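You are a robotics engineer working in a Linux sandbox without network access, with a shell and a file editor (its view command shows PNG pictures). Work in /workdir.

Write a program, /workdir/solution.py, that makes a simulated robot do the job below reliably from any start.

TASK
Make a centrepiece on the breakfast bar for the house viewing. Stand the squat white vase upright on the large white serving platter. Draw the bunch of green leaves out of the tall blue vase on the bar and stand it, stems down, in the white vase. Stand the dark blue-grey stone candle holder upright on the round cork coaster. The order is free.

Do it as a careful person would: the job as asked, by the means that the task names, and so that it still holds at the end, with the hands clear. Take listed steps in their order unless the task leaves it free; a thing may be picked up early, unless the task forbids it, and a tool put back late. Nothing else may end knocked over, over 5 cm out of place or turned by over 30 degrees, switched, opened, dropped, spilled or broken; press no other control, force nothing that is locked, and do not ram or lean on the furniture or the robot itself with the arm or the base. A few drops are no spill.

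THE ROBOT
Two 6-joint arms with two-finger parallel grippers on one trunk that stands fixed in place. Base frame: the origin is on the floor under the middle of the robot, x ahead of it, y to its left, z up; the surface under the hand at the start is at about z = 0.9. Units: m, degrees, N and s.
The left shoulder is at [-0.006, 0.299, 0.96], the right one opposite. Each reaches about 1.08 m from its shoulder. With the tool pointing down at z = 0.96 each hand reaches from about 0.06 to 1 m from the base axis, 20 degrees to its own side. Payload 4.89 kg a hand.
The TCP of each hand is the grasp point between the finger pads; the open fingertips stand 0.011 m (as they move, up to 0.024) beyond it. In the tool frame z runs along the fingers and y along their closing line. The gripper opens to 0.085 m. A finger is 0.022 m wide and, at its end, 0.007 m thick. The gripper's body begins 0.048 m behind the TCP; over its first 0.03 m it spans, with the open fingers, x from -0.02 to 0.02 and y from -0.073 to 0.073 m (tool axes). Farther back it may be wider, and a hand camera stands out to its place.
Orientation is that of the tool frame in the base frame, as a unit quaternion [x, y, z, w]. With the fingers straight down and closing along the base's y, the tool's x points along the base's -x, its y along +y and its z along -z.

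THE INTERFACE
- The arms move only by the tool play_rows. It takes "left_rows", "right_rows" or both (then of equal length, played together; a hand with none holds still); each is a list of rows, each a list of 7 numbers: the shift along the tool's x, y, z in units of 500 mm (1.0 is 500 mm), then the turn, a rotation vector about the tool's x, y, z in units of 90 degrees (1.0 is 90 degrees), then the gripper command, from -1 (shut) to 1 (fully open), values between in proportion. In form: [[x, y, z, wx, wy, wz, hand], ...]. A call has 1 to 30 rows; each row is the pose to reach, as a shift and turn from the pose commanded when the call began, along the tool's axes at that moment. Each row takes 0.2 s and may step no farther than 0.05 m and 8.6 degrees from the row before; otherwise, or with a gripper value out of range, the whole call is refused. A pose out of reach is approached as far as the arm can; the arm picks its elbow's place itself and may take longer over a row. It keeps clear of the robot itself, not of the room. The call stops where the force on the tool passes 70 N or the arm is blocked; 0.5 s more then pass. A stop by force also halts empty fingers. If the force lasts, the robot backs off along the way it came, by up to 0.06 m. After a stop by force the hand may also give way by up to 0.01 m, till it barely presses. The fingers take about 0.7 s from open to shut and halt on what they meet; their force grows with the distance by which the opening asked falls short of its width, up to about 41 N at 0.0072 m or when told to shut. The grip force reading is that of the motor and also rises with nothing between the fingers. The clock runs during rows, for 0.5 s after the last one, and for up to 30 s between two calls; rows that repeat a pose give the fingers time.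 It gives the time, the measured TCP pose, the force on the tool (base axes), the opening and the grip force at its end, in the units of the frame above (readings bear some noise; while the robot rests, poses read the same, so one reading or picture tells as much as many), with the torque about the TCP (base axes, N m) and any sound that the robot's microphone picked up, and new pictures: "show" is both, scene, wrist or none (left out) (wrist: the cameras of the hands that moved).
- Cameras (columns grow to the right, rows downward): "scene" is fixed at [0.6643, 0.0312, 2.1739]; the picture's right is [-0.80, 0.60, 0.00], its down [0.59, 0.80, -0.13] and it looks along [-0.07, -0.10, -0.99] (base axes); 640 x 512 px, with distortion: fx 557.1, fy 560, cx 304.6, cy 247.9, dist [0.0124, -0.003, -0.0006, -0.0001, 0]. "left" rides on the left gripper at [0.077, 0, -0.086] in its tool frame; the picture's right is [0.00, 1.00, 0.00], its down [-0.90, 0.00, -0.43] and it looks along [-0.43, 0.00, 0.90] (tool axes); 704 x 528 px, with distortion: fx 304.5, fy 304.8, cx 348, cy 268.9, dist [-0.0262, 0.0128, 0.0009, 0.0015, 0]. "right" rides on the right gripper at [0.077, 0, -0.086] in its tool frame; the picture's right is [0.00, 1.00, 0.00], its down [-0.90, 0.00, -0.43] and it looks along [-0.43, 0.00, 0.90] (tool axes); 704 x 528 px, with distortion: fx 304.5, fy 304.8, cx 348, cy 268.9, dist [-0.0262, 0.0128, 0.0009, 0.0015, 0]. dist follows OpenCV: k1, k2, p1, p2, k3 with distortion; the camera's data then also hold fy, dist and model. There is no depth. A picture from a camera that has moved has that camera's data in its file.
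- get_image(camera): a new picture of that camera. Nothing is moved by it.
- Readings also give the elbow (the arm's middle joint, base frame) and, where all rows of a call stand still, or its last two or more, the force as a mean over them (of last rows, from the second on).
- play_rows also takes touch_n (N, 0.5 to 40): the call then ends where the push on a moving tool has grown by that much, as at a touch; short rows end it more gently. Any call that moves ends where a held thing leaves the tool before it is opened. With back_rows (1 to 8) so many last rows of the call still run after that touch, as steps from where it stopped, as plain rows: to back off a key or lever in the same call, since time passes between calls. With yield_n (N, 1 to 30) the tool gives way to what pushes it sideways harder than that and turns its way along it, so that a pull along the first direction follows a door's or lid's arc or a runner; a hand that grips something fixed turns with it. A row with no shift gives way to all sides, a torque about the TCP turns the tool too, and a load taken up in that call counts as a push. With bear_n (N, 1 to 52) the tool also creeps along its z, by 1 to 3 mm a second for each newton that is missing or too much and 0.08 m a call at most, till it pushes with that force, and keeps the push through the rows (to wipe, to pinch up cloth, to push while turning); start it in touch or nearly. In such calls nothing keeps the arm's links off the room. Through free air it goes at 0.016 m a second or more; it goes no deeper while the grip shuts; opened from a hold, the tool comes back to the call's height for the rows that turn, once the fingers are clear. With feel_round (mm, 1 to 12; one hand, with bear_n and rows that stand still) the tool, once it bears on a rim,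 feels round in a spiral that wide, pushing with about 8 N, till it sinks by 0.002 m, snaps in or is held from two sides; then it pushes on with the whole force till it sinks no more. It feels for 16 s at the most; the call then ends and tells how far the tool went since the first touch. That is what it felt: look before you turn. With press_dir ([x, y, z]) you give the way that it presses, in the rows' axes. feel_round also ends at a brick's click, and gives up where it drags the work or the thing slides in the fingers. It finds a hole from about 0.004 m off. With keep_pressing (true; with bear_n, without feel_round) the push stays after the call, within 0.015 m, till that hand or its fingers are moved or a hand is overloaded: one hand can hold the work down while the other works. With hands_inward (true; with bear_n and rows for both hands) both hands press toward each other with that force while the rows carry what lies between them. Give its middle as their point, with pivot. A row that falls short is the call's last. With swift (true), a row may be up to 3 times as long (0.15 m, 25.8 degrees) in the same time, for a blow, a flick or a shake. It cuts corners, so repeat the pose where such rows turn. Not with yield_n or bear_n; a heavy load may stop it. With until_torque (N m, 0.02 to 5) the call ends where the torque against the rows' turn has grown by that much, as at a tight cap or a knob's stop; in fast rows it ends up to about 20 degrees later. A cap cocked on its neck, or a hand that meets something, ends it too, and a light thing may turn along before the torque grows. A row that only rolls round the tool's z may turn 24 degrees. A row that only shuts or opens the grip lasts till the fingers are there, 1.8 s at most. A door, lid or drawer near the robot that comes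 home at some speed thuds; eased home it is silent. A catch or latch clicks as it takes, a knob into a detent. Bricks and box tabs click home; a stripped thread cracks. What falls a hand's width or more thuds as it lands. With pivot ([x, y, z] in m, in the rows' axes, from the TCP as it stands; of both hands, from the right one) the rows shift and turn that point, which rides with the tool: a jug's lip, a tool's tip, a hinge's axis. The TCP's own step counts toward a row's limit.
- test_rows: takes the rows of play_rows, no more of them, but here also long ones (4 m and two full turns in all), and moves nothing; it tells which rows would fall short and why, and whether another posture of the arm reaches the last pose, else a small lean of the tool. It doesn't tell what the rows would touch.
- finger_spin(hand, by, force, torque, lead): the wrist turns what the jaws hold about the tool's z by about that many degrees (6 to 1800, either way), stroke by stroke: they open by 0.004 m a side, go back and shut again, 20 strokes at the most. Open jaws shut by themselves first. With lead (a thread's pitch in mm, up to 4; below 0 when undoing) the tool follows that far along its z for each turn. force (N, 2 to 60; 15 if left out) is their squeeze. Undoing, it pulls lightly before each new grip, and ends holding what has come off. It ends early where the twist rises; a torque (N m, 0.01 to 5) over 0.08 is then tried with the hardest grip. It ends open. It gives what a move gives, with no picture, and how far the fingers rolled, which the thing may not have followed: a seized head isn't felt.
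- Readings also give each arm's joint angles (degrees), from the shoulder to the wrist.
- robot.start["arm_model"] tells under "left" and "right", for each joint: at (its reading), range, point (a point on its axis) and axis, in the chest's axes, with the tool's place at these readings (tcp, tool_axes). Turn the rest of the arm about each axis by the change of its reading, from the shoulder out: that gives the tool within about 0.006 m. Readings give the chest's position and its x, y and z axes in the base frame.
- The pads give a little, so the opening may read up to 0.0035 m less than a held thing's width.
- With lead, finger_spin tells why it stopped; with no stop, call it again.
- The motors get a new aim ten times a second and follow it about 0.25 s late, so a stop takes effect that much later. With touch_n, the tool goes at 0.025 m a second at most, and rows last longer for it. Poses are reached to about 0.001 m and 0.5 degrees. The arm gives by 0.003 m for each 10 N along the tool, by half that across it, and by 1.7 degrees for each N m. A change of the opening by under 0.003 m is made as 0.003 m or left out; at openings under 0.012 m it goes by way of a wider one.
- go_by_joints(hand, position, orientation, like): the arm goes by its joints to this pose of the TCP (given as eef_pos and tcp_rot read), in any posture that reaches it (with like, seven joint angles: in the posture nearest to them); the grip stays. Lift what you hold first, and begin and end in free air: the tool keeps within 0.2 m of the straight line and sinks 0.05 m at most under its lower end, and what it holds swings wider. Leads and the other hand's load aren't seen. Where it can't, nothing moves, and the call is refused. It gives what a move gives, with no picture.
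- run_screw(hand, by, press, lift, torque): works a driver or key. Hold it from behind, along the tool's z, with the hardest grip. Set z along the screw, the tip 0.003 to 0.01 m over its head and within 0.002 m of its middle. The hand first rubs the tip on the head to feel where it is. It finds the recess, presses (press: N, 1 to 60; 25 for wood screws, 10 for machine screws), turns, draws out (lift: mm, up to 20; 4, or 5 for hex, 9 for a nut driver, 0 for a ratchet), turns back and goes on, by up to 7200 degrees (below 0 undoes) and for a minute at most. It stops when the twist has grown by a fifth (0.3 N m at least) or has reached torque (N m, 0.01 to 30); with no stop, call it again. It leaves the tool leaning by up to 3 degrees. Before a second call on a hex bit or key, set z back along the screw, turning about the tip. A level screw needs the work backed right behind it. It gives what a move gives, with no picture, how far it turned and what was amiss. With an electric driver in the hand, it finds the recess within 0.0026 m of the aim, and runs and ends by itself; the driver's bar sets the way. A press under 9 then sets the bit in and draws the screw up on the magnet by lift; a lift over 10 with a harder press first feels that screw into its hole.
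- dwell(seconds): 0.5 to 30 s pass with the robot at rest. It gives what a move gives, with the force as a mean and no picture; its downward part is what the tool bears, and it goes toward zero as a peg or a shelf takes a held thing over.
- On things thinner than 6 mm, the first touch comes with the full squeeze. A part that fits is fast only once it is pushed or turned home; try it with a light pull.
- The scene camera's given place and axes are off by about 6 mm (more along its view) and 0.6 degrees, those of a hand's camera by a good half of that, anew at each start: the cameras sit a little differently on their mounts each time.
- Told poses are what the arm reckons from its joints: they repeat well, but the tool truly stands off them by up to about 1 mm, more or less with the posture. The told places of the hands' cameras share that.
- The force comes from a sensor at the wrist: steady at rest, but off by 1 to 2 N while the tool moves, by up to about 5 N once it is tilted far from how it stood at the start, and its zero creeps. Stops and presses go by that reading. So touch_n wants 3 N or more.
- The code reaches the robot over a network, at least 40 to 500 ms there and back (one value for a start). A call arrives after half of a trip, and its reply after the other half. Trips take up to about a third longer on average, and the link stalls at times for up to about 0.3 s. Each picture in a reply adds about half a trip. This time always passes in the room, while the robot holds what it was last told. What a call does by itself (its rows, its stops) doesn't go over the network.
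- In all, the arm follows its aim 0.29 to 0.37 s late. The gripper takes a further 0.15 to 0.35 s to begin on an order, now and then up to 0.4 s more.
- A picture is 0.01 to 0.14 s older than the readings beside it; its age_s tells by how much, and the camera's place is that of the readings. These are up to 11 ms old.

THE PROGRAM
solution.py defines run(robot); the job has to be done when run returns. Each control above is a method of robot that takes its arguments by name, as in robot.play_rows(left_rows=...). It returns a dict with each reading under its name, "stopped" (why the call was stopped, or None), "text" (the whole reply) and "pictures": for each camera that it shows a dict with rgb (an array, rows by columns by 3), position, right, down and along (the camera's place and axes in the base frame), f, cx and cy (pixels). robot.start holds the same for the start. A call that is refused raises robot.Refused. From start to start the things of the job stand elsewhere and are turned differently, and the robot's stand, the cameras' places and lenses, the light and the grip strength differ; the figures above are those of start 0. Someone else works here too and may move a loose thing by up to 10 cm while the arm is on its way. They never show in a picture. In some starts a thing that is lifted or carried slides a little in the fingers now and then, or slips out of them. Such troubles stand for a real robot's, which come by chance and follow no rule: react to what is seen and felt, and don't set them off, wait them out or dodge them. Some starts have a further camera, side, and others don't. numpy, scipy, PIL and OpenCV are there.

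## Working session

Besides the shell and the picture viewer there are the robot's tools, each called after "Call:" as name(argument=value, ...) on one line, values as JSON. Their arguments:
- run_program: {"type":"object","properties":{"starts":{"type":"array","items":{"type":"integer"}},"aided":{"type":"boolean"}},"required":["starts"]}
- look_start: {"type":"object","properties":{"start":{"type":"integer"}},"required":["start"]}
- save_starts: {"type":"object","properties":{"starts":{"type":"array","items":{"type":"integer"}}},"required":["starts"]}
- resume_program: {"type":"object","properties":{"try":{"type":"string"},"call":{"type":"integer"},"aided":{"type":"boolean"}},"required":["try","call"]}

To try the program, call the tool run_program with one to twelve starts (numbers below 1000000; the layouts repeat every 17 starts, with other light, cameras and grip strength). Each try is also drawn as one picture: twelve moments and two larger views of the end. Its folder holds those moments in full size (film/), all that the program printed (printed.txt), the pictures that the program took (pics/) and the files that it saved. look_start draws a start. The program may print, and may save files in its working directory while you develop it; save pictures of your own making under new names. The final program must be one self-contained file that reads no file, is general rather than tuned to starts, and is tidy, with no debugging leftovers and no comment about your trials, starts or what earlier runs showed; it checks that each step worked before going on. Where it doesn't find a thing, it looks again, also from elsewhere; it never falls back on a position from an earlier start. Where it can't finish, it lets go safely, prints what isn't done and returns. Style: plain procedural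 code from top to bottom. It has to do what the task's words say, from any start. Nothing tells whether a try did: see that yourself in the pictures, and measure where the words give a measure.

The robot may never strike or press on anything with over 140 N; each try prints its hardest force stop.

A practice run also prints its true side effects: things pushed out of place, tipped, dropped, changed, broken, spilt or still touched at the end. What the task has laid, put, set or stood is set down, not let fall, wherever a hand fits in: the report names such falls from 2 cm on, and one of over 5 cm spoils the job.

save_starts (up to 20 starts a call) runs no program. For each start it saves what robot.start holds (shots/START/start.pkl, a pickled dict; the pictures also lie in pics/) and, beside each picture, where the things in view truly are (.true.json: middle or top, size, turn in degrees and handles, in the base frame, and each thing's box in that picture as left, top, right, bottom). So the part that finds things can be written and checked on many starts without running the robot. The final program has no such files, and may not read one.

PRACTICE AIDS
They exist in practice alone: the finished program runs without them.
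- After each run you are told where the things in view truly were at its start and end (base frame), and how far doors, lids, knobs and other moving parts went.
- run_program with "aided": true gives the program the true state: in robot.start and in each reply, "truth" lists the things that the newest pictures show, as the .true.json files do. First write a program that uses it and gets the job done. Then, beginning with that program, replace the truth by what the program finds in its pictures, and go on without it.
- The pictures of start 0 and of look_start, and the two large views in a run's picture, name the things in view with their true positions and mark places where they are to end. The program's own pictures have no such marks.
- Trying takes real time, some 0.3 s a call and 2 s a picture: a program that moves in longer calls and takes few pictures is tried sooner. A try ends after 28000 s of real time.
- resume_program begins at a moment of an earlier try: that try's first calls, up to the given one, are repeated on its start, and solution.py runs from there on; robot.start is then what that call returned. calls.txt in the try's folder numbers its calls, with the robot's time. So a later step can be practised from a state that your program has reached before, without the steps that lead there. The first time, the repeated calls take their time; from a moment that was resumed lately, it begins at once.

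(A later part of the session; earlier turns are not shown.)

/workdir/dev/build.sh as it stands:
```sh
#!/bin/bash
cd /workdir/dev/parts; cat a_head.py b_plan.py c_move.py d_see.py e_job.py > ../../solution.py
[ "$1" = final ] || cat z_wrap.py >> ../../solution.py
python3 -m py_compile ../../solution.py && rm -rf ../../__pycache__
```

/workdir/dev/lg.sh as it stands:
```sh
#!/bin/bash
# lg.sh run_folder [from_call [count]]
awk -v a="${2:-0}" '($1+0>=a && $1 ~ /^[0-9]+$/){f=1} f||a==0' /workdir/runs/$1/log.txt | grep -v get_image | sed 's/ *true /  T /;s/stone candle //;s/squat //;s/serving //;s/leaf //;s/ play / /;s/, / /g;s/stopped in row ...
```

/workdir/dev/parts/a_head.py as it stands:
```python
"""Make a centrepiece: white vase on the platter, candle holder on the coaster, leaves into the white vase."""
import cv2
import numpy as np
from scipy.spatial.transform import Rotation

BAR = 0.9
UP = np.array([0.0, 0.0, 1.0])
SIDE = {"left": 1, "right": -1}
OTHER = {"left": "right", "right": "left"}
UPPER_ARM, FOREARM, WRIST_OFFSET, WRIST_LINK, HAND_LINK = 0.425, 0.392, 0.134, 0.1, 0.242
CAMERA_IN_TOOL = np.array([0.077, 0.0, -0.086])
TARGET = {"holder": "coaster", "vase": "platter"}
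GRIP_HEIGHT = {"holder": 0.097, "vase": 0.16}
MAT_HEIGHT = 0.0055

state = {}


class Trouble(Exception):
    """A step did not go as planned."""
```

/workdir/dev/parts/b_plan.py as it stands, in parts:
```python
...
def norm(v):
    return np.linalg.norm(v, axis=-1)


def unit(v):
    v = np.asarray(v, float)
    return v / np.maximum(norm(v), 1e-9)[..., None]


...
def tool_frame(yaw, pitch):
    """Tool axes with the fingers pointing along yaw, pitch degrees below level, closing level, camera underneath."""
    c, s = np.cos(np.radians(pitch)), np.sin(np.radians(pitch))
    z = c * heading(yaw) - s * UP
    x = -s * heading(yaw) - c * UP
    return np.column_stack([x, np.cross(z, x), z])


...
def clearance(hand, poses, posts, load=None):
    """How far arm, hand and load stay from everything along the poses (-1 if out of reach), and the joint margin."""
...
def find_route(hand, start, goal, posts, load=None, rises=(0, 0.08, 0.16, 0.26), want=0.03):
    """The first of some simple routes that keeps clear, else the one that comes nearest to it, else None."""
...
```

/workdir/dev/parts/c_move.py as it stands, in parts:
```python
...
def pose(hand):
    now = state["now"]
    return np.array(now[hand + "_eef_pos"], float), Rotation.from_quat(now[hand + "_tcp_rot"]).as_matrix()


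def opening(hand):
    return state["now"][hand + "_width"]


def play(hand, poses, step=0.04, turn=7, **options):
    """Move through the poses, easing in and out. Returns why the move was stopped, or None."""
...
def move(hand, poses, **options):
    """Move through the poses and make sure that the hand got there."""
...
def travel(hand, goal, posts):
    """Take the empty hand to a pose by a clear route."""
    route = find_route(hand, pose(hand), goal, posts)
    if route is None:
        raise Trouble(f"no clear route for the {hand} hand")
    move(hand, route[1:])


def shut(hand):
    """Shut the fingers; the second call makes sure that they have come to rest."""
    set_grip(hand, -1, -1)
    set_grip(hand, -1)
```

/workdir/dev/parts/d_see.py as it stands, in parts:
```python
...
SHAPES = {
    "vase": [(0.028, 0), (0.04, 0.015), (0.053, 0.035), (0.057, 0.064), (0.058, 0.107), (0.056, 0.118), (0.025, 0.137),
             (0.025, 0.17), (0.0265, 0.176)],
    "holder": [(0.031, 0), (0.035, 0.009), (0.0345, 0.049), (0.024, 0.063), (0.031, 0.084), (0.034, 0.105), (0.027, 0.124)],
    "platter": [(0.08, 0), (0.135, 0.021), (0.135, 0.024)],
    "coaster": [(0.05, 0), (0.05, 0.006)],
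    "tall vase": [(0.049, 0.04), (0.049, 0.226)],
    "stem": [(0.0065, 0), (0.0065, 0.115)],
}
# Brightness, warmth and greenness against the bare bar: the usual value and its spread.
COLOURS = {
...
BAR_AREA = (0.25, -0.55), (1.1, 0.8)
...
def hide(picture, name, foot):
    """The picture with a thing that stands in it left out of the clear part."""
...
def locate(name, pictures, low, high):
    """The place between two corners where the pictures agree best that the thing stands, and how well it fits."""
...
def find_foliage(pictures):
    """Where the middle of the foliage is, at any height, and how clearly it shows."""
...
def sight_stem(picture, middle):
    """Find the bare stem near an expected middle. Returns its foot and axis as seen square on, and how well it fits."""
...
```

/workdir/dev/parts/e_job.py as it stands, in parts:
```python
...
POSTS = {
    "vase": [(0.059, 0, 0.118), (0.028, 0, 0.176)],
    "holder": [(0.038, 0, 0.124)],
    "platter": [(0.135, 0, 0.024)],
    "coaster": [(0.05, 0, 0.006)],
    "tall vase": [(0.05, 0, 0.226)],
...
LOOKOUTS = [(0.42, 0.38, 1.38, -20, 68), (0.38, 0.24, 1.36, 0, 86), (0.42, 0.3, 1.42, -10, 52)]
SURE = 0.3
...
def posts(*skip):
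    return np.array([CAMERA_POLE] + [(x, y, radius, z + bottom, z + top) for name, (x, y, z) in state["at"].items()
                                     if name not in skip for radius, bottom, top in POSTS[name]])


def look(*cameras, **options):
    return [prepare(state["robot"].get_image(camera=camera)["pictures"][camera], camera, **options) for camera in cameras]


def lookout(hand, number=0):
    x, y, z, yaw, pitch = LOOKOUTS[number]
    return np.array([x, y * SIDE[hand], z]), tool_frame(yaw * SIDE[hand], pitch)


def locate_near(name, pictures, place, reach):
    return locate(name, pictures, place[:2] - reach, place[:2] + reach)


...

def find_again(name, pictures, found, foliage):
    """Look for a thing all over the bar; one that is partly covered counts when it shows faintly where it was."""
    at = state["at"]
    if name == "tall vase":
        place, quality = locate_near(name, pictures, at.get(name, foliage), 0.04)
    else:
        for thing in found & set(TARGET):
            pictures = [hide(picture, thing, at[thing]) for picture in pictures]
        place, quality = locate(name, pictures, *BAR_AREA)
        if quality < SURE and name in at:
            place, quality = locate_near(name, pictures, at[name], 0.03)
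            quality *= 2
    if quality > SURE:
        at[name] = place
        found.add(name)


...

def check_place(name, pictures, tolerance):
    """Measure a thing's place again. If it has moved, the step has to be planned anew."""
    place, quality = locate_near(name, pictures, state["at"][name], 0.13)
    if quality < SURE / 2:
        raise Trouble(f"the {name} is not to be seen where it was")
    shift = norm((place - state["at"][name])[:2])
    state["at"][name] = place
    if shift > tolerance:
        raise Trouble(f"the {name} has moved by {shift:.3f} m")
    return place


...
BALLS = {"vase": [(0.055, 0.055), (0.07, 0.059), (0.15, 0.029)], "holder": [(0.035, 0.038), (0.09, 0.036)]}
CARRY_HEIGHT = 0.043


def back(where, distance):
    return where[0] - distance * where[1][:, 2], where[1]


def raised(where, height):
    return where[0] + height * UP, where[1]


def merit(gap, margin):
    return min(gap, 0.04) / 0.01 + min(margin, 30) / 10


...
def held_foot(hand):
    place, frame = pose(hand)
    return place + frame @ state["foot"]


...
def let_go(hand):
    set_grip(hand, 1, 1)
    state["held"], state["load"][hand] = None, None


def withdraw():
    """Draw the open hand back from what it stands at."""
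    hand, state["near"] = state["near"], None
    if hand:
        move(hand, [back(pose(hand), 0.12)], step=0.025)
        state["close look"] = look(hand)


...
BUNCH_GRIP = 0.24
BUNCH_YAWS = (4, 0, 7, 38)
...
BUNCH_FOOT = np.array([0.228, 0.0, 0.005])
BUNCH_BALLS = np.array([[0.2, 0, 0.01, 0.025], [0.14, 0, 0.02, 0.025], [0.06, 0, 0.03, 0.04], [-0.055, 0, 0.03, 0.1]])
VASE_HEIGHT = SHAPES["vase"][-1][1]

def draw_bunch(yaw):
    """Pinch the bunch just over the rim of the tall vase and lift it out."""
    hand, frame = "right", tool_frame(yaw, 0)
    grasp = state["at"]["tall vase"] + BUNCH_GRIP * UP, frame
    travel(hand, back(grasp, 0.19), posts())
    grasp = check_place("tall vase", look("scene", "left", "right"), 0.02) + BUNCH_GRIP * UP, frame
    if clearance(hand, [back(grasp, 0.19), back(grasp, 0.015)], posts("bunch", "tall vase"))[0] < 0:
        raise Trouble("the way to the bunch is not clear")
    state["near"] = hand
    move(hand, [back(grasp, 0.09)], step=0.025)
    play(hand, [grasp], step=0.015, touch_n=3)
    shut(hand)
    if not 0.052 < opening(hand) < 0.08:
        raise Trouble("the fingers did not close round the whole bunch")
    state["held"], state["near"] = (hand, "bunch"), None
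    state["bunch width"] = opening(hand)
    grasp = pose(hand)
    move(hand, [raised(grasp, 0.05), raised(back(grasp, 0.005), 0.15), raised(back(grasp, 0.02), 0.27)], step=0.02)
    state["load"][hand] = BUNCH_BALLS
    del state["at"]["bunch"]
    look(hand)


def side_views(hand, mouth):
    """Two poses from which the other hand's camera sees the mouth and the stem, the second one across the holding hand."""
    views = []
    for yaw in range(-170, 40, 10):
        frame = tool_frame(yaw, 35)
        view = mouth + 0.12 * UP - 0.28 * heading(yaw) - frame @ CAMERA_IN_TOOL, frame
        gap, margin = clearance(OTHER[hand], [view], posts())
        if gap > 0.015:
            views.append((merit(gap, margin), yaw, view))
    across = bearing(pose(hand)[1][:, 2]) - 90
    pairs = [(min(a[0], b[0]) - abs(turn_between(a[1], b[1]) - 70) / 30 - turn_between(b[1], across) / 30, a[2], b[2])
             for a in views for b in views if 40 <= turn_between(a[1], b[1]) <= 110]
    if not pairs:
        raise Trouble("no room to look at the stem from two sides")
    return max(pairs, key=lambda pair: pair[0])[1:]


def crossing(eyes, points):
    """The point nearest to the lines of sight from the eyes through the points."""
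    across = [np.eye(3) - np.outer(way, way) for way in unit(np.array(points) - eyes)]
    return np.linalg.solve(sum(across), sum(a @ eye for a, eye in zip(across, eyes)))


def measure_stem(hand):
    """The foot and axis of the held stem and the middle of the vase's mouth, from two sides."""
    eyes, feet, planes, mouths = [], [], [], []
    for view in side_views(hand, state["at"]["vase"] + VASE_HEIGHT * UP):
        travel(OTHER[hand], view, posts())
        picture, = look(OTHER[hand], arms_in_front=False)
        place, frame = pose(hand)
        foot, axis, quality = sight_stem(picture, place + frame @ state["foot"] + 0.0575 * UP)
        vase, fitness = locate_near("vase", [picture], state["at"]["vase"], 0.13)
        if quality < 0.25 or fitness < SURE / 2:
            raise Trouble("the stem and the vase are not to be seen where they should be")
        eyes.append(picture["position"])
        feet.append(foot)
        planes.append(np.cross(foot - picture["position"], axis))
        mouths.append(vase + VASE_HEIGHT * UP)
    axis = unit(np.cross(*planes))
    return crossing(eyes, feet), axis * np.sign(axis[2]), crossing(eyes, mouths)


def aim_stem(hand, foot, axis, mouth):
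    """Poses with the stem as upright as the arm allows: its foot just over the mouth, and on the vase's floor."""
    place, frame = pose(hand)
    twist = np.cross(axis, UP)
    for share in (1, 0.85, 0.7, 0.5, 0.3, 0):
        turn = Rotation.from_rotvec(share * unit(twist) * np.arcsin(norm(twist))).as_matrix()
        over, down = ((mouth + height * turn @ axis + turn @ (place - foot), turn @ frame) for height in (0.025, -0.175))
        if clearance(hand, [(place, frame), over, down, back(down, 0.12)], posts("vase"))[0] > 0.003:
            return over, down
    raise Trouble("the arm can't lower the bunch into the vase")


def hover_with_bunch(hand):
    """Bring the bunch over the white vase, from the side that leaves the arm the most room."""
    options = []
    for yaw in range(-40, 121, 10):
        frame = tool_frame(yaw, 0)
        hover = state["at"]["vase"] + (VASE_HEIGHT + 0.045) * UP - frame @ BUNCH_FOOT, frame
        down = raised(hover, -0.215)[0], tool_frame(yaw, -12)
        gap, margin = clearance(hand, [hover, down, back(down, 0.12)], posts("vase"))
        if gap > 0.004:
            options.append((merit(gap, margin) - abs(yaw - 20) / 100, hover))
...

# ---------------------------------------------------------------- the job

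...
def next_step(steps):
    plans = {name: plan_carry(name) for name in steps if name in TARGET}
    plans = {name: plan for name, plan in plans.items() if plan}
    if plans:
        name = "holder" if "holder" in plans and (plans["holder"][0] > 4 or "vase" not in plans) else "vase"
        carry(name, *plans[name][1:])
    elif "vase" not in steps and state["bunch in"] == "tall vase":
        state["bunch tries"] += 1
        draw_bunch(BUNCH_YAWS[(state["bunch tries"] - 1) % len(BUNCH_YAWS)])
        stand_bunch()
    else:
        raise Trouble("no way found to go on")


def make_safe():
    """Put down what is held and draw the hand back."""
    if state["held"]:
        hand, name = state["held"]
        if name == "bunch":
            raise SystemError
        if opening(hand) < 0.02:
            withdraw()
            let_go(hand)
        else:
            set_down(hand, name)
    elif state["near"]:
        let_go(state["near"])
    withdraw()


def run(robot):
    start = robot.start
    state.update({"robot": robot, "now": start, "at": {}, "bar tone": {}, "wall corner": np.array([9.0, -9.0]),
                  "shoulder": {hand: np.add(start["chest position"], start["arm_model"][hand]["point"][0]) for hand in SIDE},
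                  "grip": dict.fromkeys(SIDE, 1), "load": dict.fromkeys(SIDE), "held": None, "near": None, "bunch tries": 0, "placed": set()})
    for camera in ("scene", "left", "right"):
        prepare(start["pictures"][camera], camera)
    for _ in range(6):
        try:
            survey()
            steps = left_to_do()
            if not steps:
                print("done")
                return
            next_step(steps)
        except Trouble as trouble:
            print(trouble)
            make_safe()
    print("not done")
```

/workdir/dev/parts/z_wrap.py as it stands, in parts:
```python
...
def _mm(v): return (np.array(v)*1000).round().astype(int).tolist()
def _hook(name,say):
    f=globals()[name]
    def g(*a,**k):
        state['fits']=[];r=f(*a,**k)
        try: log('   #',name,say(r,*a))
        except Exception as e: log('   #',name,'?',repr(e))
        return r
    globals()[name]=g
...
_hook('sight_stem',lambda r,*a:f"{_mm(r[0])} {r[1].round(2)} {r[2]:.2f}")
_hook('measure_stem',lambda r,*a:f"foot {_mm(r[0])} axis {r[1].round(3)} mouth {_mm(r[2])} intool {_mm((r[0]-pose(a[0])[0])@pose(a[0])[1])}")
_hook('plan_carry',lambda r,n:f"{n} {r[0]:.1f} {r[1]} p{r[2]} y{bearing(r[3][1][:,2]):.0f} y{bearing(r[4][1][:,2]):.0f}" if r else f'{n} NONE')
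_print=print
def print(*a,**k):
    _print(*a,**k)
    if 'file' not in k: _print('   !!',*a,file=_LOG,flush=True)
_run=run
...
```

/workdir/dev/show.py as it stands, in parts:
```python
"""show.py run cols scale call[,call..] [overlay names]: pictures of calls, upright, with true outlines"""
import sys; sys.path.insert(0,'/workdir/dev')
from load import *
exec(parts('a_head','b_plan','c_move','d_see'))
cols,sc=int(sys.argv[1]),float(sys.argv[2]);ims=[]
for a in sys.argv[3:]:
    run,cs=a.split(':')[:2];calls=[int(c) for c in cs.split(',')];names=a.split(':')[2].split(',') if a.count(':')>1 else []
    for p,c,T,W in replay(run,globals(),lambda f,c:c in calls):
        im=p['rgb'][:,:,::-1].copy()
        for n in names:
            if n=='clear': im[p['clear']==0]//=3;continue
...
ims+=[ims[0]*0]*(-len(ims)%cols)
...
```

```bash
cd /workdir; for r in 015_start1 015_start2; do dev/lg.sh $r 0 900 | sed -n '/ 1\.14.* touch STOP/,$p' | grep -v 'T tea' | cut -c1-125; done
```

```text
78 109.9 right 8 [0.7351 -0.3326 1.1405] F [0.5 0.4 0.0] w 0.0858 0.0  touch STOP touch
  T bunch [0.759 -0.321 1.093] -91.0 4 0.903
  T tall vase [0.759 -0.33 1.014] -90.0 1 0.9
79 112.0 right 2 [0.7338 -0.3325 1.1395] F [-3.9 0.7 0.5] w 0.0696 23.6   
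  T bunch [0.757 -0.32 1.094] -93.0 6 0.901
  T tall vase [0.759 -0.33 1.013] -90.0 1 0.9
80 112.8 right 1 [0.7338 -0.3326 1.1395] F [-3.4 0.8 0.4] w 0.0696 24.2   
  T tall vase [0.759 -0.33 1.013] -91.0 1 0.9
81 116.9 right 17 [0.7168 -0.3352 1.4099] F [1.8 1.2 -0.4] w 0.0683 21.1   
  T bunch [0.739 -0.322 1.365] -93.0 8 1.169
  T tall vase [0.758 -0.33 1.013] -91.0 0 0.9
83 122.4 right 24 [0.363 0.0141 1.3557] F [2.0 0.6 0.2] w 0.0683 20.8   
  T bunch [0.38 0.033 1.31] -77.0 9 1.113
84 128.3 left 26 [0.4958 0.1231 1.2149] F [2.1 0.6 -0.4] w 0.0851 0.0   
  T bunch [0.379 0.033 1.31] -77.0 9 1.113
  T bunch [0.38 0.033 1.31] -77.0 9 1.113
   # sight_stem [360 25 1124] [ 0.06 -0.07  1.  ] 0.49
   # locate vase [377 21 906] err [5 4] q 0.41 [0.41]
86 131.7 left 11 [0.3408 0.1795 1.2151] F [1.8 -0.2 -0.2] w 0.0851 0.1   
  T bunch [0.379 0.033 1.31] -77.0 9 1.113
   # sight_stem [359 15 1122] [0.15 0.02 0.99] 0.47
   # locate vase [372 23 906] err [0 6] q 0.37 [0.37]
   # measure_stem foot [358 23 1124] axis [0.154 0.007 0.988] mouth [373 17 1079] intool [231 10 -2]
88 133.7 right 4 [0.3619 0.0069 1.335] F [1.5 1.5 0.1] w 0.0683 25.7   
  T bunch [0.381 0.025 1.291] -77.0 5 1.099
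89 136.5 left 11 [0.4958 0.1237 1.2149] F [1.4 0.7 -0.6] w 0.0851 0.1   
  T bunch [0.382 0.025 1.29] -77.0 5 1.099
   # sight_stem [373 17 1105] [ 0.03 -0.04  1.  ] 0.47
   # locate vase [377 21 906] err [5 4] q 0.41 [0.41]
91 139.9 left 11 [0.3404 0.1798 1.215] F [2.0 -0.3 0.3] w 0.0851 0.1   
  T bunch [0.381 0.025 1.29] -77.0 5 1.099
   # sight_stem [373 16 1105] [0.08 0.02 1.  ] 0.48
   # locate vase [371 23 906] err [-1 6] q 0.34 [0.34]
   # measure_stem foot [373 16 1105] axis [0.084 0.004 0.996] mouth [373 17 1079] intool [230 11 -3]
93 141.3 right 1 [0.3648 0.0078 1.3331] F [1.8 0.7 -0.4] w 0.0679 25.5   
  T bunch [0.384 0.026 1.289] -77.0 5 1.097
95 144.2 right 8 [0.359 0.0074 1.2828] F [2.2 0.7 0.2] w 0.0679 25.1  touch 
  T bunch [0.378 0.026 1.238] -77.0 5 1.047
97 147.1 right 7 [0.3555 0.0076 1.2336] F [2.4 0.9 0.4] w 0.0679 25.6  touch 
  T bunch [0.375 0.026 1.189] -77.0 5 0.997
99 150.1 right 8 [0.3515 0.0071 1.1832] F [2.1 1.1 0.2] w 0.0679 25.1  touch 
  T bunch [0.371 0.026 1.139] -77.0 5 0.947
101 152.8 right 7 [0.348 0.0075 1.1442] F [2.0 1.6 -1.0] w 0.0592 22.2  touch STOP touch
  T bunch [0.368 0.025 1.108] -78.0 7 0.916
103 154.4 right 2 [0.3479 0.0072 1.1443] F [2.0 1.4 -0.2] w 0.0851 0.1   
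  T bunch [0.368 0.026 1.105] -77.0 9 0.911
105 156.6 right 7 [0.2358 -0.0336 1.1367] F [1.9 1.3 0.4] w 0.0851 0.1   
108 159.9 left 12 [0.4205 0.3804 1.3799] F [0.4 -0.3 0.5] w 0.0851 0.1   
109 164.3 right 19 [0.4207 -0.3809 1.3783] F [1.2 0.2 -0.6] w 0.0851 0.1   
   # find_foliage [390 0 1160] 2.07
   # locate vase [371 18 906] err [-1 1] q 0.55 [0.18 0.09 0.13 0.15]
   # locate holder [391 498 905] err [-2 -1] q 0.56 [0.0 0.42 0.15 0.0]
   # locate platter [376 20 900] err [-1 -1] q 1.16 [0.0 0.26 0.44 0.46]
   # locate coaster [386 495 900] err [-6 -10] q 0.12 [0.0 0.1 0.01 0.0]
   # locate coaster [386 495 900] err [-6 -10] q 0.12 [0.0 0.1 0.01 0.0]
   # locate tall vase [754 -333 900] err [-4 -3] q 1.34 [0.17 0.36 0.43 0.39]
113 171.5 left 6 [0.381 0.2404 1.3598] F [0.7 0.0 -0.2] w 0.0851 0.1   
114 173.4 right 6 [0.3803 -0.2404 1.3606] F [0.2 0.7 -0.2] w 0.0851 0.0   
   # find_foliage [410 20 1205] 2.17
   # locate coaster [390 502 900] err [-2 -3] q 0.36 [0.0 0.1 0.01 0.0 0.1 0.15 0.0]
   !! done
cpu 30.512368262
75 111.1 right 8 [0.7877 -0.3277 1.1405] F [-0.6 -0.6 0.0] w 0.0853 0.3  touch STOP touch
  T bunch [0.803 -0.32 1.093] -90.0 8 0.897
76 113.0 right 2 [0.7855 -0.3286 1.1392] F [-5.6 -3.0 0.6] w 0.0676 29.4   
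  T bunch [0.81 -0.313 1.097] -92.0 5 0.902
  T tall vase [0.81 -0.328 1.014] -90.0 2 0.899
77 113.9 right 1 [0.7855 -0.3285 1.1392] F [-5.3 -2.8 0.7] w 0.0676 28.9   
  T bunch [0.811 -0.313 1.097] -92.0 5 0.903
78 118.0 right 17 [0.7683 -0.3292 1.4099] F [0.4 -0.8 0.2] w 0.0673 27.7   
  T bunch [0.792 -0.313 1.367] -92.0 7 1.17
  T tall vase [0.808 -0.33 1.013] -91.0 0 0.9
80 122.9 right 20 [0.4813 -0.0654 1.3547] F [0.0 -0.8 0.2] w 0.0667 27.6   
  T bunch [0.503 -0.047 1.312] -86.0 7 1.115
81 127.5 left 19 [0.5926 0.0616 1.2158] F [0.5 -1.0 -0.5] w 0.0853 0.1   
  T bunch [0.503 -0.048 1.312] -87.0 7 1.115
  T bunch [0.503 -0.048 1.312] -86.0 7 1.115
   # sight_stem [477 -58 1127] [ 0.09 -0.08  0.99] 0.44
   # locate vase [487 -63 906] err [0 2] q 0.26 [0.26]
83 131.0 left 11 [0.4303 0.0908 1.2147] F [1.4 1.3 -0.8] w 0.0853 0.1   
  T bunch [0.503 -0.047 1.312] -86.0 7 1.115
  T bunch [0.503 -0.047 1.312] -87.0 7 1.115
   # sight_stem [494 -63 1128] [0.09 0.03 1.  ] 0.49
   # locate vase [487 -69 906] err [0 -4] q 0.24 [0.24]
   # measure_stem foot [488 -47 1132] axis [ 0.12  -0.048  0.992] mouth [485 -64 1082] intool [223 18 10]
85 133.3 right 5 [0.4524 -0.0724 1.3274] F [0.1 -0.9 -0.2] w 0.0667 27.2   
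  T bunch [0.479 -0.056 1.287] -86.0 1 1.101
86 136.2 left 11 [0.5921 0.0622 1.2146] F [0.5 -1.0 -1.4] w 0.0853 0.1   
  T bunch [0.479 -0.057 1.287] -86.0 1 1.102
   # sight_stem [485 -63 1107] [ 0.01 -0.01  1.  ] 0.46
   # locate vase [485 -64 906] err [-2 1] q 0.25 [0.25]
88 139.7 left 11 [0.4303 0.0909 1.2161] F [1.4 0.9 -1.0] w 0.0853 0.1   
  T bunch [0.479 -0.056 1.287] -86.0 1 1.102
  T bunch [0.479 -0.057 1.287] -86.0 1 1.102
   # sight_stem [485 -64 1106] [-0.01 -0.    1.  ] 0.50
   # locate vase [487 -67 906] err [0 -2] q 0.26 [0.26]
   # measure_stem foot [485 -63 1106] axis [-0.003 -0.015  1.   ] mouth [486 -64 1082] intool [223 19 8]
90 141.4 right 2 [0.4547 -0.0703 1.3288] F [-0.2 -0.8 0.2] w 0.0667 26.7   
  T bunch [0.481 -0.055 1.288] -86.0 0 1.103
92 144.5 right 8 [0.4539 -0.07 1.2784] F [0.2 -0.6 0.8] w 0.0667 25.7  touch 
  T bunch [0.48 -0.055 1.237] -86.0 1 1.052
94 147.5 right 7 [0.454 -0.0692 1.2288] F [-0.4 -1.0 0.4] w 0.0667 26.5  touch 
  T bunch [0.48 -0.054 1.187] -86.0 1 1.002
96 150.7 right 8 [0.4549 -0.0704 1.1788] F [-0.1 -1.1 0.4] w 0.0667 25.9  touch 
  T bunch [0.481 -0.055 1.138] -86.0 0 0.953
98 153.4 right 8 [0.4538 -0.0704 1.1402] F [-0.1 0.5 -0.3] w 0.0601 27.7  touch STOP touch
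  T vase [0.487 -0.066 0.993] -40.0 0 0.905
  T bunch [0.481 -0.058 1.106] -87.0 2 0.918
  T vase [0.487 -0.066 0.993] -40.0 1 0.905
  T bunch [0.481 -0.058 1.107] -87.0 2 0.918
100 155.3 right 2 [0.4536 -0.0706 1.1405] F [-0.5 -0.8 1.1] w 0.0853 0.1   
  T vase [0.487 -0.065 0.993] -40.0 0 0.905
  T bunch [0.481 -0.056 1.104] -85.0 1 0.917
102 157.6 right 7 [0.3366 -0.0919 1.1278] F [0.2 -0.7 0.8] w 0.0853 0.0   
105 160.9 left 11 [0.4198 0.3802 1.3802] F [1.0 0.9 -1.1] w 0.0853 0.0   
106 165.2 right 18 [0.4196 -0.3798 1.3791] F [-0.6 -0.1 -0.2] w 0.0853 0.1   
   # find_foliage [490 -50 1205] 2.31
   # locate vase [484 -61 906] err [-3 4] q 0.36 [0.19 -0.05 0.12 0.1]
   # locate holder [555 410 905] err [-1 -4] q 0.73 [0.0 0.38 0.48 -0.13]
   # locate platter [490 -69 900] err [0 1] q 1.20 [0.0 0.22 0.49 0.48]
   # locate coaster [557 412 900] err [2 -4] q 0.21 [0.0 0.08 0.2 -0.07]
   # locate coaster [557 412 900] err [2 -4] q 0.21 [0.0 0.08 0.21 -0.07]
   # locate tall vase [807 -326 900] err [-1 4] q 1.35 [0.28 0.35 0.39 0.34]
   !! done
cpu 27.923217069
```

View /workdir/runs/015_start1/film.png

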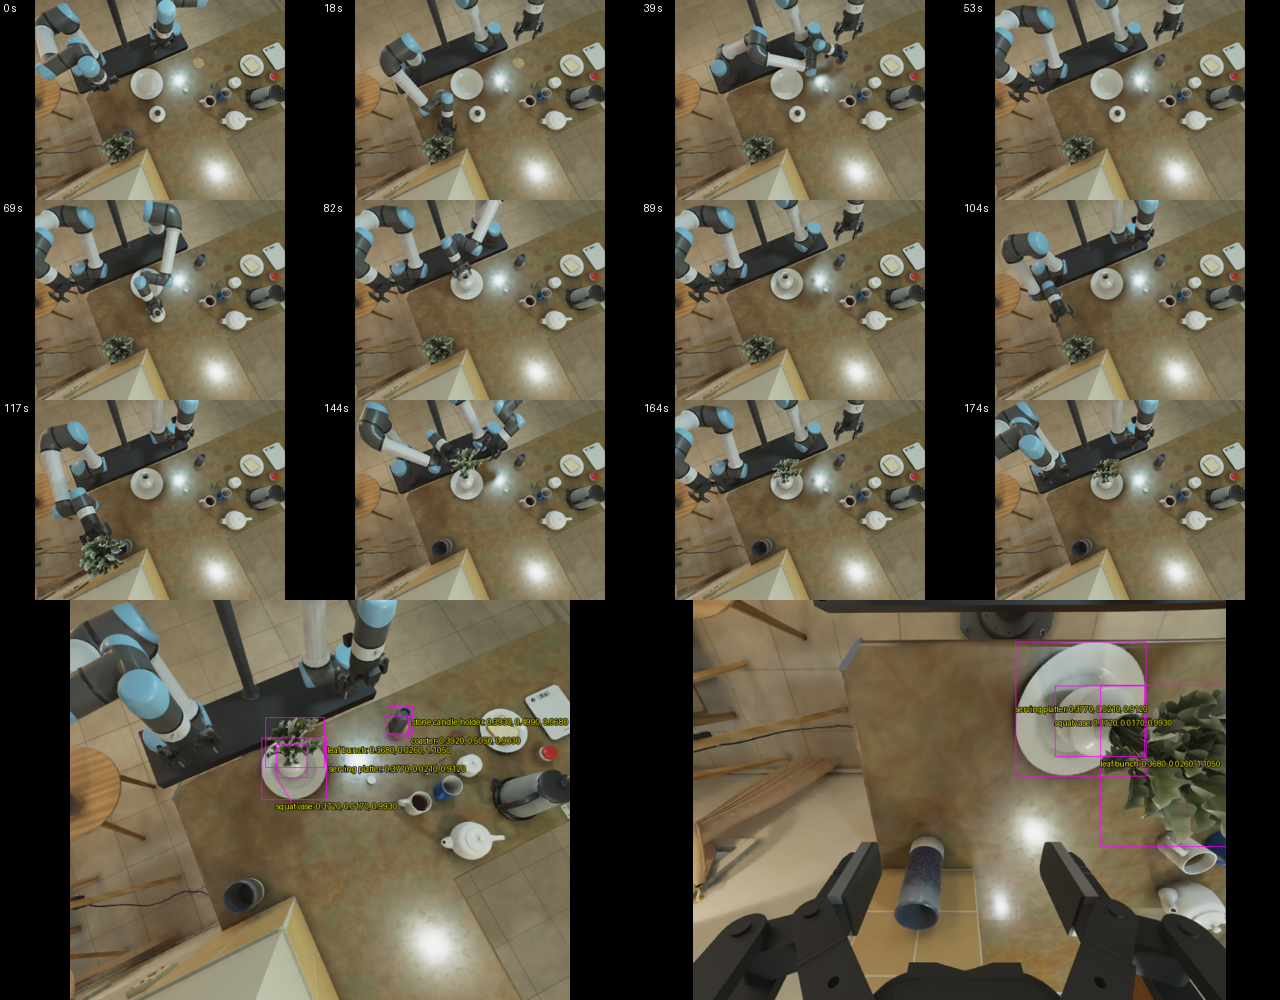

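```bash
cd /workdir; python3 - <<'E'
p='dev/parts/d_see.py';s=open(p).read()
s=s.replace('''    "stem": [(0.0065, 0), (0.0065, 0.115)],
''','''    "stem": [(0.0065, 0), (0.0065, 0.115)],
    "bunch": [(0.03, 0.225), (0.085, 0.27), (0.085, 0.33), (0.04, 0.365)],
''')
open(p,'w').write(s)
p='dev/parts/e_job.py';s=open(p).read()
a=s.index('def find_again');b=s.index('def check_place')
s=s[:a]+'''def find_again(name, pictures, found):
    """Look for a thing all over the bar. One that is partly covered counts when it shows faintly where it was."""
    at = state["at"]
    covers = [thing for thing in ("bunch", "vase", "holder") if thing in found]
    for thing in covers:
        pictures = [hide(picture, thing, at[thing]) for picture in pictures]
    place, quality = locate(name, pictures, *BAR_AREA)
    if quality < SURE and name in at and any(norm((at[thing] - at[name])[:2]) < 0.07 for thing in covers):
        place, quality = locate_near(name, pictures, at[name], 0.025)
        quality *= 4
    if quality > SURE:
        at[name] = place
        found.add(name)


def find_bunch(pictures, found):
    """Find the foliage, and the tall vase by it or where it was."""
    at = state["at"]
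    foliage, clearness = find_foliage(pictures[-3:])
    place, quality = locate_near("tall vase", pictures, at.get("tall vase", foliage), 0.05)
    if quality < SURE:
        place, quality = locate("tall vase", pictures, *BAR_AREA)
    if quality > SURE:
        at["tall vase"] = place
        found.add("tall vase")
    if clearness > 1.3:
        at["bunch"], state["foliage"] = foliage - 0.29 * UP, foliage
        found.add("bunch")


def survey():
    """Find all things anew, from further lookouts as long as one is missing."""
    at, pictures, found = state["at"], state.pop("close look", []), set()
    for number in range(len(LOOKOUTS)):
        for hand in SIDE:
            travel(hand, lookout(hand, number), posts())
        pictures += look("scene", "left", "right")
        if not found >= {"bunch", "tall vase"}:
            find_bunch(pictures, found)
        for name in ("vase", "holder", "platter", "coaster"):
            if name not in found:
                find_again(name, pictures, found)
        if found == set(POSTS):
            break
    else:
        raise Trouble("not found on the bar: " + ", ".join(name for name in POSTS if name not in found))
    state.setdefault("wall seen", at["tall vase"][:2] + [0.077, 0.156])
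    state["wall corner"] = state["wall seen"]
    nearest = min(("tall vase", "vase"), key=lambda name: norm((at["bunch"] - at[name])[:2]))
    standing = norm((at["bunch"] - at[nearest])[:2]) < 0.09 and at["bunch"][2] > BAR - 0.09
    state["bunch in"] = nearest if standing else None
    if standing:
        at["bunch"] = at[nearest] + 0.006 * UP


'''+s[b:]
a=s.index('def draw_bunch');b=s.index('def side_views')
s=s[:a]+'''def draw_bunch(hand, yaw):
    """Pinch the bunch just over the rim of the tall vase and lift it out."""
    frame = tool_frame(yaw, 0)
    grasp = state["at"]["tall vase"] + BUNCH_GRIP * UP, frame
    travel(hand, back(grasp, 0.19), posts())
    grasp = check_place("tall vase", look("scene", "left", "right"), 0.02) + BUNCH_GRIP * UP, frame
    if clearance(hand, [back(grasp, 0.19), back(grasp, 0.015)], posts("bunch", "tall vase"))[0] < 0:
        raise Trouble("the way to the bunch is not clear")
    state["near"] = hand
    move(hand, [back(grasp, 0.09)], step=0.025)
    play(hand, [back(grasp, 0.01)], step=0.015, touch_n=3)
    shut(hand)
    if not 0.052 < opening(hand) < 0.08:
        raise Trouble("the fingers did not close round the whole bunch")
    grasp, width = pose(hand), opening(hand)
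    for height, away in ((0.05, 0), (0.17, 0.005)):
        if play(hand, [raised(back(grasp, away), height)], step=0.02) or opening(hand) < width - 0.012:
            if opening(hand) > EMPTY:
                play(hand, [grasp], step=0.01, touch_n=3)
            raise Trouble("the bunch has slipped in the tall vase")
    state.update(held=(hand, "bunch"), near=None, foot=BUNCH_FOOT, axis=UP @ frame)
    state["load"][hand] = BUNCH_BALLS
    del state["at"]["bunch"]
    move_with_bunch(hand, [raised(back(grasp, 0.02), 0.28)], step=0.02)


def move_with_bunch(hand, poses, **options):
    """Move through the poses; go on after the bunch has swung in the fingers, but not after it has left them."""
    for where in poses:
        stopped = play(hand, [where], **options)
        if opening(hand) < EMPTY:
            raise Trouble("the bunch has slipped out of the fingers")
        if stopped and "left the tool" not in stopped:
            raise Trouble(f"the bunch was stopped: {stopped}")
        if stopped:
            move(hand, [where], **options)


'''+s[b:]
a=s.index('def measure_stem');b=s.index('# ---------------------------------------------------------------- the job')
s=s[:a]+'''def measure_stem(hand):
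    """Note the foot and axis of the held stem, seen from two sides, and return the middle of the white vase's mouth."""
    eyes, feet, planes, mouths = [], [], [], []
    for view in side_views(hand, state["at"]["vase"] + VASE_HEIGHT * UP):
        travel(OTHER[hand], view, posts())
        picture, = look(OTHER[hand], arms_in_front=False)
        vase = check_place("vase", [picture], 0.03)
        foot, axis, quality = sight_stem(picture, held_foot(hand) + 0.0575 * UP)
        if quality < SURE:
            raise Trouble("the stem is not to be seen where it should be")
        eyes.append(picture["position"])
        feet.append(foot)
        planes.append(np.cross(foot - picture["position"], axis))
        mouths.append(vase + VASE_HEIGHT * UP)
    place, frame = pose(hand)
    axis = unit(np.cross(*planes))
    state.update(foot=(crossing(eyes, feet) - place) @ frame, axis=axis * np.sign(axis[2]) @ frame)
    return crossing(eyes, mouths)


def aim_stem(hand, name, mouth):
    """Poses with the stem as upright as the arm allows: its foot just over a vase's mouth, and on its floor."""
    place, frame = pose(hand)
    twist = np.cross(frame @ state["axis"], UP)
    for share in (1, 0.85, 0.7, 0.5, 0.3, 0):
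        turned = Rotation.from_rotvec(share * unit(twist) * np.arcsin(norm(twist))).as_matrix() @ frame
        over, down = ((mouth + turned @ (height * state["axis"] - state["foot"]), turned)
                      for height in (0.025, -SHAPES[name][-1][1]))
        if clearance(hand, [(place, frame), over, down, back(down, 0.12)], posts(name))[0] > 0.003:
            return over, down
    raise Trouble(f"the arm can't lower the bunch into the {name}")


def hover_with_bunch(hand, name):
    """Bring the bunch over a vase, from the side that leaves the arm the most room."""
    height, options = SHAPES[name][-1][1], []
    for yaw in range(-40, 121, 10):
        frame = tool_frame(yaw, 0)
        hover = state["at"][name] + (height + 0.05) * UP - frame @ state["foot"], frame
        down = raised(hover, -height - 0.04)[0], tool_frame(yaw, -12)
        gap, margin = clearance(hand, [hover, down, back(down, 0.12)], posts(name))
        if gap > 0.004:
            options.append((merit(gap, margin) - abs(yaw - 20) / 100, hover))
    for _, hover in sorted(options, key=lambda option: -option[0])[:4]:
        route = find_route(hand, pose(hand), raised(hover, 0.03), posts(), BUNCH_BALLS)
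        if route:
            move_with_bunch(hand, route[1:] + [hover], step=0.025, turn=5)
            return
    raise Trouble("no clear route for the bunch")


def leave_bunch(hand, name):
    let_go(hand)
    state["at"]["bunch"], state["near"] = state["at"][name] + 0.006 * UP, hand
    withdraw()


def stand_bunch(hand):
    """Line the stem up with the white vase's mouth till a new look agrees, then lower it in."""
    hover_with_bunch(hand, "vase")
    for _ in range(6):
        mouth = measure_stem(hand)
        lined_up = norm((held_foot(hand) - mouth)[:2]) < 0.012
        over, down = aim_stem(hand, "vase", mouth)
        lined_up = lined_up and norm(over[0] - pose(hand)[0]) < 0.025
        move_with_bunch(hand, [over], step=0.015, turn=3)
        if lined_up:
            play(hand, [down], step=0.01, touch_n=3)
            if norm(pose(hand)[0] - down[0]) < 0.05 or opening(hand) < EMPTY:
                leave_bunch(hand, "vase")
                return
            move_with_bunch(hand, [over], step=0.015)
    raise Trouble("the stem does not go into the white vase")


def return_bunch(hand):
    """Stand the bunch in the wide mouth of the tall vase again."""
    travel(OTHER[hand], lookout(OTHER[hand]), posts())
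    hover_with_bunch(hand, "tall vase")
    over, down = aim_stem(hand, "tall vase", state["at"]["tall vase"] + SHAPES["tall vase"][-1][1] * UP)
    move_with_bunch(hand, [over], step=0.015, turn=3)
    play(hand, [down], step=0.01, touch_n=3)
    leave_bunch(hand, "tall vase")


'''+s[b:]
s=s.replace('''        draw_bunch(BUNCH_YAWS[(state["bunch tries"] - 1) % len(BUNCH_YAWS)])
        stand_bunch()''','''        draw_bunch("right", BUNCH_YAWS[(state["bunch tries"] - 1) % len(BUNCH_YAWS)])
        stand_bunch("right")''')
s=s.replace('''        if name == "bunch":
            raise SystemError
        if opening(hand) < 0.02:
            withdraw()
            let_go(hand)
''','''        if opening(hand) < EMPTY:
            withdraw()
            let_go(hand)
        elif name == "bunch":
            return_bunch(hand)
''')
s=s.replace('CARRY_HEIGHT = 0.043\n','CARRY_HEIGHT = 0.043\nEMPTY = 0.012\n')
s=s.replace('for _ in range(6):\n        try','for _ in range(8):\n        try')
open(p,'w').write(s)
p='dev/parts/z_wrap.py';s=open(p).read()
a=s.index("_hook('measure_stem'");b=s.index("_hook('plan_carry'")
s=s[:a]+'''_hook('measure_stem',lambda r,h:f"foot {_mm(held_foot(h))} axis {(pose(h)[1]@state['axis']).round(3)} mouth {_mm(r)} intool {_mm(state['foot'])}")
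'''+s[b:]
s=s.replace("    _print(*a,**k)\n","    _print(*(a if 'file' in k else [str(x).replace('the ','')[:48] for x in a]),**k)\n")
open(p,'w').write(s)
E
dev/build.sh
```

```text
(no output)
```

Call:
run_program(starts=[3,4,5,6,7,8,9,10,11,12], aided=true)

```text
start 3: the program ran to its end; ended at 199 s after 104 calls; force stops 0; side effects: none; picture: runs/016_start3/film.png
truly, at the start (base frame, m): stone candle holder middle [0.684, -0.272, 0.962], turned -68.0 degrees; coaster middle [0.501, 0.495, 0.903], turned 59.0 degrees; squat vase middle [0.857, -0.018, 0.988], turned -173.0 degrees; serving platter middle [0.433, -0.018, 0.912], turned -100.0 degrees; leaf bunch middle [0.75, -0.32, 1.092], turned -90.0 degrees
truly, at the end (base frame, m): stone candle holder middle [0.5, 0.495, 0.968], turned 32.0 degrees; coaster middle [0.501, 0.495, 0.903], turned 59.0 degrees; squat vase middle [0.428, -0.023, 0.993], turned -173.0 degrees; serving platter middle [0.433, -0.018, 0.912], turned -100.0 degrees; leaf bunch middle [0.422, -0.015, 1.105], turned -78.0 degrees
truly, parts that move: kettle switch turns from 0 (shut) to 14 (open) degrees: 0 at the start, 0 to 0 on the way, 0 at the end
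done

start 4: the program ran to its end; ended at 190 s after 110 calls; force stops 0; side effects: none; picture: runs/016_start4/film.png
truly, at the start (base frame, m): stone candle holder middle [0.684, -0.222, 0.962], turned -68.0 degrees; coaster middle [0.456, 0.4, 0.903], turned 122.0 degrees; squat vase middle [0.738, 0.022, 0.988], turned 67.0 degrees; serving platter middle [0.458, 0.005, 0.912], turned 82.0 degrees; leaf bunch middle [0.75, -0.27, 1.092], turned -90.0 degrees
truly, at the end (base frame, m): stone candle holder middle [0.458, 0.402, 0.968], turned 15.0 degrees; coaster middle [0.456, 0.4, 0.903], turned 122.0 degrees; squat vase middle [0.457, 0.007, 0.993], turned 67.0 degrees; serving platter middle [0.458, 0.005, 0.912], turned 82.0 degrees; leaf bunch middle [0.45, 0.015, 1.105], turned -76.0 degrees
holder has moved by 0.095 m
done

start 5: the program ran to its end; ended at 174 s after 100 calls; force stops 0; side effects: none; picture: runs/016_start5/film.png
truly, at the start (base frame, m): stone candle holder middle [0.684, -0.222, 0.962], turned -68.0 degrees; coaster middle [0.374, 0.41, 0.903], turned 97.0 degrees; squat vase middle [0.735, -0.028, 0.988], turned 19.0 degrees; serving platter middle [0.451, -0.007, 0.912], turned 73.0 degrees; leaf bunch middle [0.75, -0.27, 1.092], turned -90.0 degrees
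truly, at the end (base frame, m): stone candle holder middle [0.375, 0.405, 0.968], turned 15.0 degrees; coaster middle [0.374, 0.41, 0.903], turned 97.0 degrees; squat vase middle [0.456, -0.006, 0.993], turned 26.0 degrees; serving platter middle [0.451, -0.007, 0.912], turned 73.0 degrees; leaf bunch middle [0.453, 0.002, 1.107], turned -79.0 degrees
done

start 6: the program ran to its end; ended at 199 s after 122 calls; force stops 0; side effects: none; picture: runs/016_start6/film.png
truly, at the start (base frame, m): stone candle holder middle [0.734, -0.272, 0.962], turned -68.0 degrees; coaster middle [0.498, 0.292, 0.903], turned 25.0 degrees; squat vase middle [0.917, 0.017, 0.988], turned -59.0 degrees; serving platter middle [0.608, -0.055, 0.912], turned 93.0 degrees; leaf bunch middle [0.8, -0.32, 1.092], turned -90.0 degrees
truly, at the end (base frame, m): stone candle holder middle [0.494, 0.292, 0.968], turned -55.0 degrees; coaster middle [0.498, 0.292, 0.903], turned 25.0 degrees; squat vase middle [0.607, -0.055, 0.993], turned -58.0 degrees; serving platter middle [0.608, -0.055, 0.912], turned 93.0 degrees; leaf bunch middle [0.602, -0.045, 1.104], turned -96.0 degrees
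holder has moved by 0.063 m
holder has moved by 0.008 m
done

start 7: the program ran to its end; ended at 297 s after 132 calls; force stops 0; side effects: none; picture: runs/016_start7/film.png
truly, at the start (base frame, m): stone candle holder middle [0.684, -0.222, 0.962], turned -68.0 degrees; coaster middle [0.444, 0.603, 0.903], turned -116.0 degrees; squat vase middle [0.849, -0.033, 0.988], turned 58.0 degrees; serving platter middle [0.497, 0.078, 0.912], turned 90.0 degrees; leaf bunch middle [0.75, -0.27, 1.092], turned -90.0 degrees
truly, at the end (base frame, m): stone candle holder middle [0.446, 0.605, 0.968], turned 49.0 degrees; coaster middle [0.443, 0.608, 0.903], turned -121.0 degrees; squat vase middle [0.498, 0.081, 0.993], turned 64.0 degrees; serving platter middle [0.497, 0.078, 0.912], turned 90.0 degrees; leaf bunch middle [0.491, 0.089, 1.105], turned -76.0 degrees
truly, parts that move: kettle switch turns from 0 (shut) to 14 (open) degrees: 0 at the start, 0 to 0 on the way, 0 at the end
vase has moved by 0.088 m
left hand was stopped: stopped in row 7 (left ha
done

start 8: the program ran to its end; ended at 246 s after 125 calls; force stops 0; side effects: none; picture: runs/016_start8/film.png
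truly, at the start (base frame, m): stone candle holder middle [0.684, -0.222, 0.962], turned -68.0 degrees; coaster middle [0.462, 0.624, 0.903], turned 105.0 degrees; squat vase middle [0.768, -0.14, 0.988], turned -90.0 degrees; serving platter middle [0.708, 0.152, 0.912], turned -171.0 degrees; leaf bunch middle [0.75, -0.27, 1.092], turned -90.0 degrees
truly, at the end (base frame, m): stone candle holder middle [0.463, 0.624, 0.968], turned 26.0 degrees; coaster middle [0.463, 0.622, 0.903], turned 107.0 degrees; squat vase middle [0.703, 0.147, 0.993], turned -91.0 degrees; serving platter middle [0.708, 0.152, 0.912], turned -171.0 degrees; leaf bunch middle [0.699, 0.157, 1.104], turned -90.0 degrees
truly, parts that move: kettle switch turns from 0 (shut) to 14 (open) degrees: 0 at the start, 0 to 0 on the way, 0 at the end
left hand was stopped: stopped in row 7 (left ha
done

start 9: the program ran to its end; ended at 150 s after 88 calls; force stops 0; side effects: leaf bunch is still touched; picture: runs/016_start9/film.png
truly, at the start (base frame, m): stone candle holder middle [0.734, -0.272, 0.962], turned -68.0 degrees; coaster middle [0.631, 0.188, 0.903], turned 18.0 degrees; squat vase middle [0.766, -0.033, 0.988], turned 18.0 degrees; serving platter middle [0.413, 0.126, 0.912], turned 89.0 degrees; leaf bunch middle [0.8, -0.32, 1.092], turned -90.0 degrees; white vase top [0.766, -0.033, 0.906], turned 18.0 degrees
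truly, at the end (base frame, m): stone candle holder middle [0.628, 0.19, 0.968], turned -29.0 degrees; coaster middle [0.631, 0.188, 0.903], turned 18.0 degrees; squat vase middle [0.418, 0.128, 0.993], turned 18.0 degrees; serving platter middle [0.413, 0.126, 0.912], turned 89.0 degrees; leaf bunch middle [0.406, 0.133, 1.281], turned -64.0 degrees
no clear route for left hand
CRASH

start 10: the program ran to its end; ended at 203 s after 121 calls; force stops 0; side effects: none; picture: runs/016_start10/film.png
truly, at the start (base frame, m): stone candle holder middle [0.684, -0.222, 0.962], turned -68.0 degrees; coaster middle [0.45, 0.553, 0.903], turned 64.0 degrees; squat vase middle [0.658, 0.044, 0.988], turned -99.0 degrees; serving platter middle [0.375, 0.146, 0.912], turned -100.0 degrees; leaf bunch middle [0.75, -0.27, 1.092], turned -90.0 degrees
truly, at the end (base frame, m): stone candle holder middle [0.449, 0.553, 0.968], turned 42.0 degrees; coaster middle [0.45, 0.554, 0.903], turned 64.0 degrees; squat vase middle [0.658, 0.044, 0.988], turned -99.0 degrees; serving platter middle [0.375, 0.146, 0.912], turned -100.0 degrees; leaf bunch middle [0.75, -0.27, 1.092], turned -90.0 degrees; tealight middle [0.56, 0.34, 0.908], turned -90.0 degrees; teaspoon middle [0.615, 0.61, 0.907], turned -82.0 degrees; mug middle [0.72, 0.43, 0.947], turned -120.0 degrees; mug middle [0.73, 0.57, 0.947], turned -70.0 degrees; sugar bowl lid middle [0.68, 0.72, 0.976], turned -90.0 degrees; sugar bowl middle [0.68, 0.72, 0.932], turned -90.0 degrees
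truly, parts that move: kettle switch turns from 0 (shut) to 14 (open) degrees: 0 at the start, 0 to 0 on the way, 0 at the end
holder has moved by 0.013 m
holder has moved by 0.008 m
holder has moved by 0.008 m
holder has moved by 0.009 m
holder has moved by 0.010 m
holder has moved by 0.007 m
holder has moved by 0.012 m
not done

start 11: the program ran to its end; ended at 162 s after 100 calls; force stops 0; side effects: none; picture: runs/016_start11/film.png
truly, at the start (base frame, m): stone candle holder middle [0.684, -0.322, 0.962], turned -68.0 degrees; coaster middle [0.414, 0.388, 0.903], turned 122.0 degrees; squat vase middle [0.768, -0.24, 0.988], turned -90.0 degrees; serving platter middle [0.699, 0.03, 0.912], turned -169.0 degrees; leaf bunch middle [0.75, -0.37, 1.092], turned -90.0 degrees; tealight middle [0.56, 0.24, 0.908], turned -90.0 degrees
truly, at the end (base frame, m): stone candle holder middle [0.412, 0.387, 0.968], turned -28.0 degrees; coaster middle [0.414, 0.388, 0.903], turned 122.0 degrees; squat vase middle [0.704, 0.022, 0.993], turned -90.0 degrees; serving platter middle [0.699, 0.03, 0.912], turned -169.0 degrees; leaf bunch middle [0.7, 0.032, 1.105], turned -95.0 degrees
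done

start 12: the program ran to its end; ended at 300 s after 139 calls; force stops 0; side effects: white vase tipped; white vase was dropped, not set down; picture: runs/016_start12/film.png
truly, at the start (base frame, m): stone candle holder middle [0.684, -0.322, 0.962], turned -68.0 degrees; coaster middle [0.443, 0.483, 0.903], turned -94.0 degrees; squat vase middle [0.768, -0.24, 0.988], turned -90.0 degrees; serving platter middle [0.59, 0.022, 0.912], turned 71.0 degrees; leaf bunch middle [0.75, -0.37, 1.092], turned -90.0 degrees; tealight middle [0.56, 0.24, 0.908], turned -90.0 degrees
truly, at the end (base frame, m): stone candle holder middle [0.441, 0.483, 0.968], turned -7.0 degrees; coaster middle [0.443, 0.482, 0.903], turned -94.0 degrees; squat vase middle [0.814, -0.111, 0.957], turned -37.0 degrees; serving platter middle [0.59, 0.022, 0.912], turned 71.0 degrees; leaf bunch middle [0.75, -0.37, 1.092], turned -90.0 degrees; white vase top [0.764, -0.176, 0.954], turned -37.0 degrees
truly, parts that move: kettle switch turns from 0 (shut) to 14 (open) degrees: 0 at the start, 0 to 0 on the way, 0 at the end; kettle lid turns from 0 (shut) to 82 (open) degrees: -0 at the start, -0 to -0 on the way, -0 at the end; dial turns from 0 (shut) to 355 (open) degrees: 0 at the start, 0 to 0 on the way, 0 at the end
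vase is not to be seen where it was
vase is not to be seen where it was
vase is not to be seen where it was
left hand was stopped: stopped in row 7 (left ha
vase is not to be seen where it was
not found on bar: vase
not found on bar: vase
not done
```

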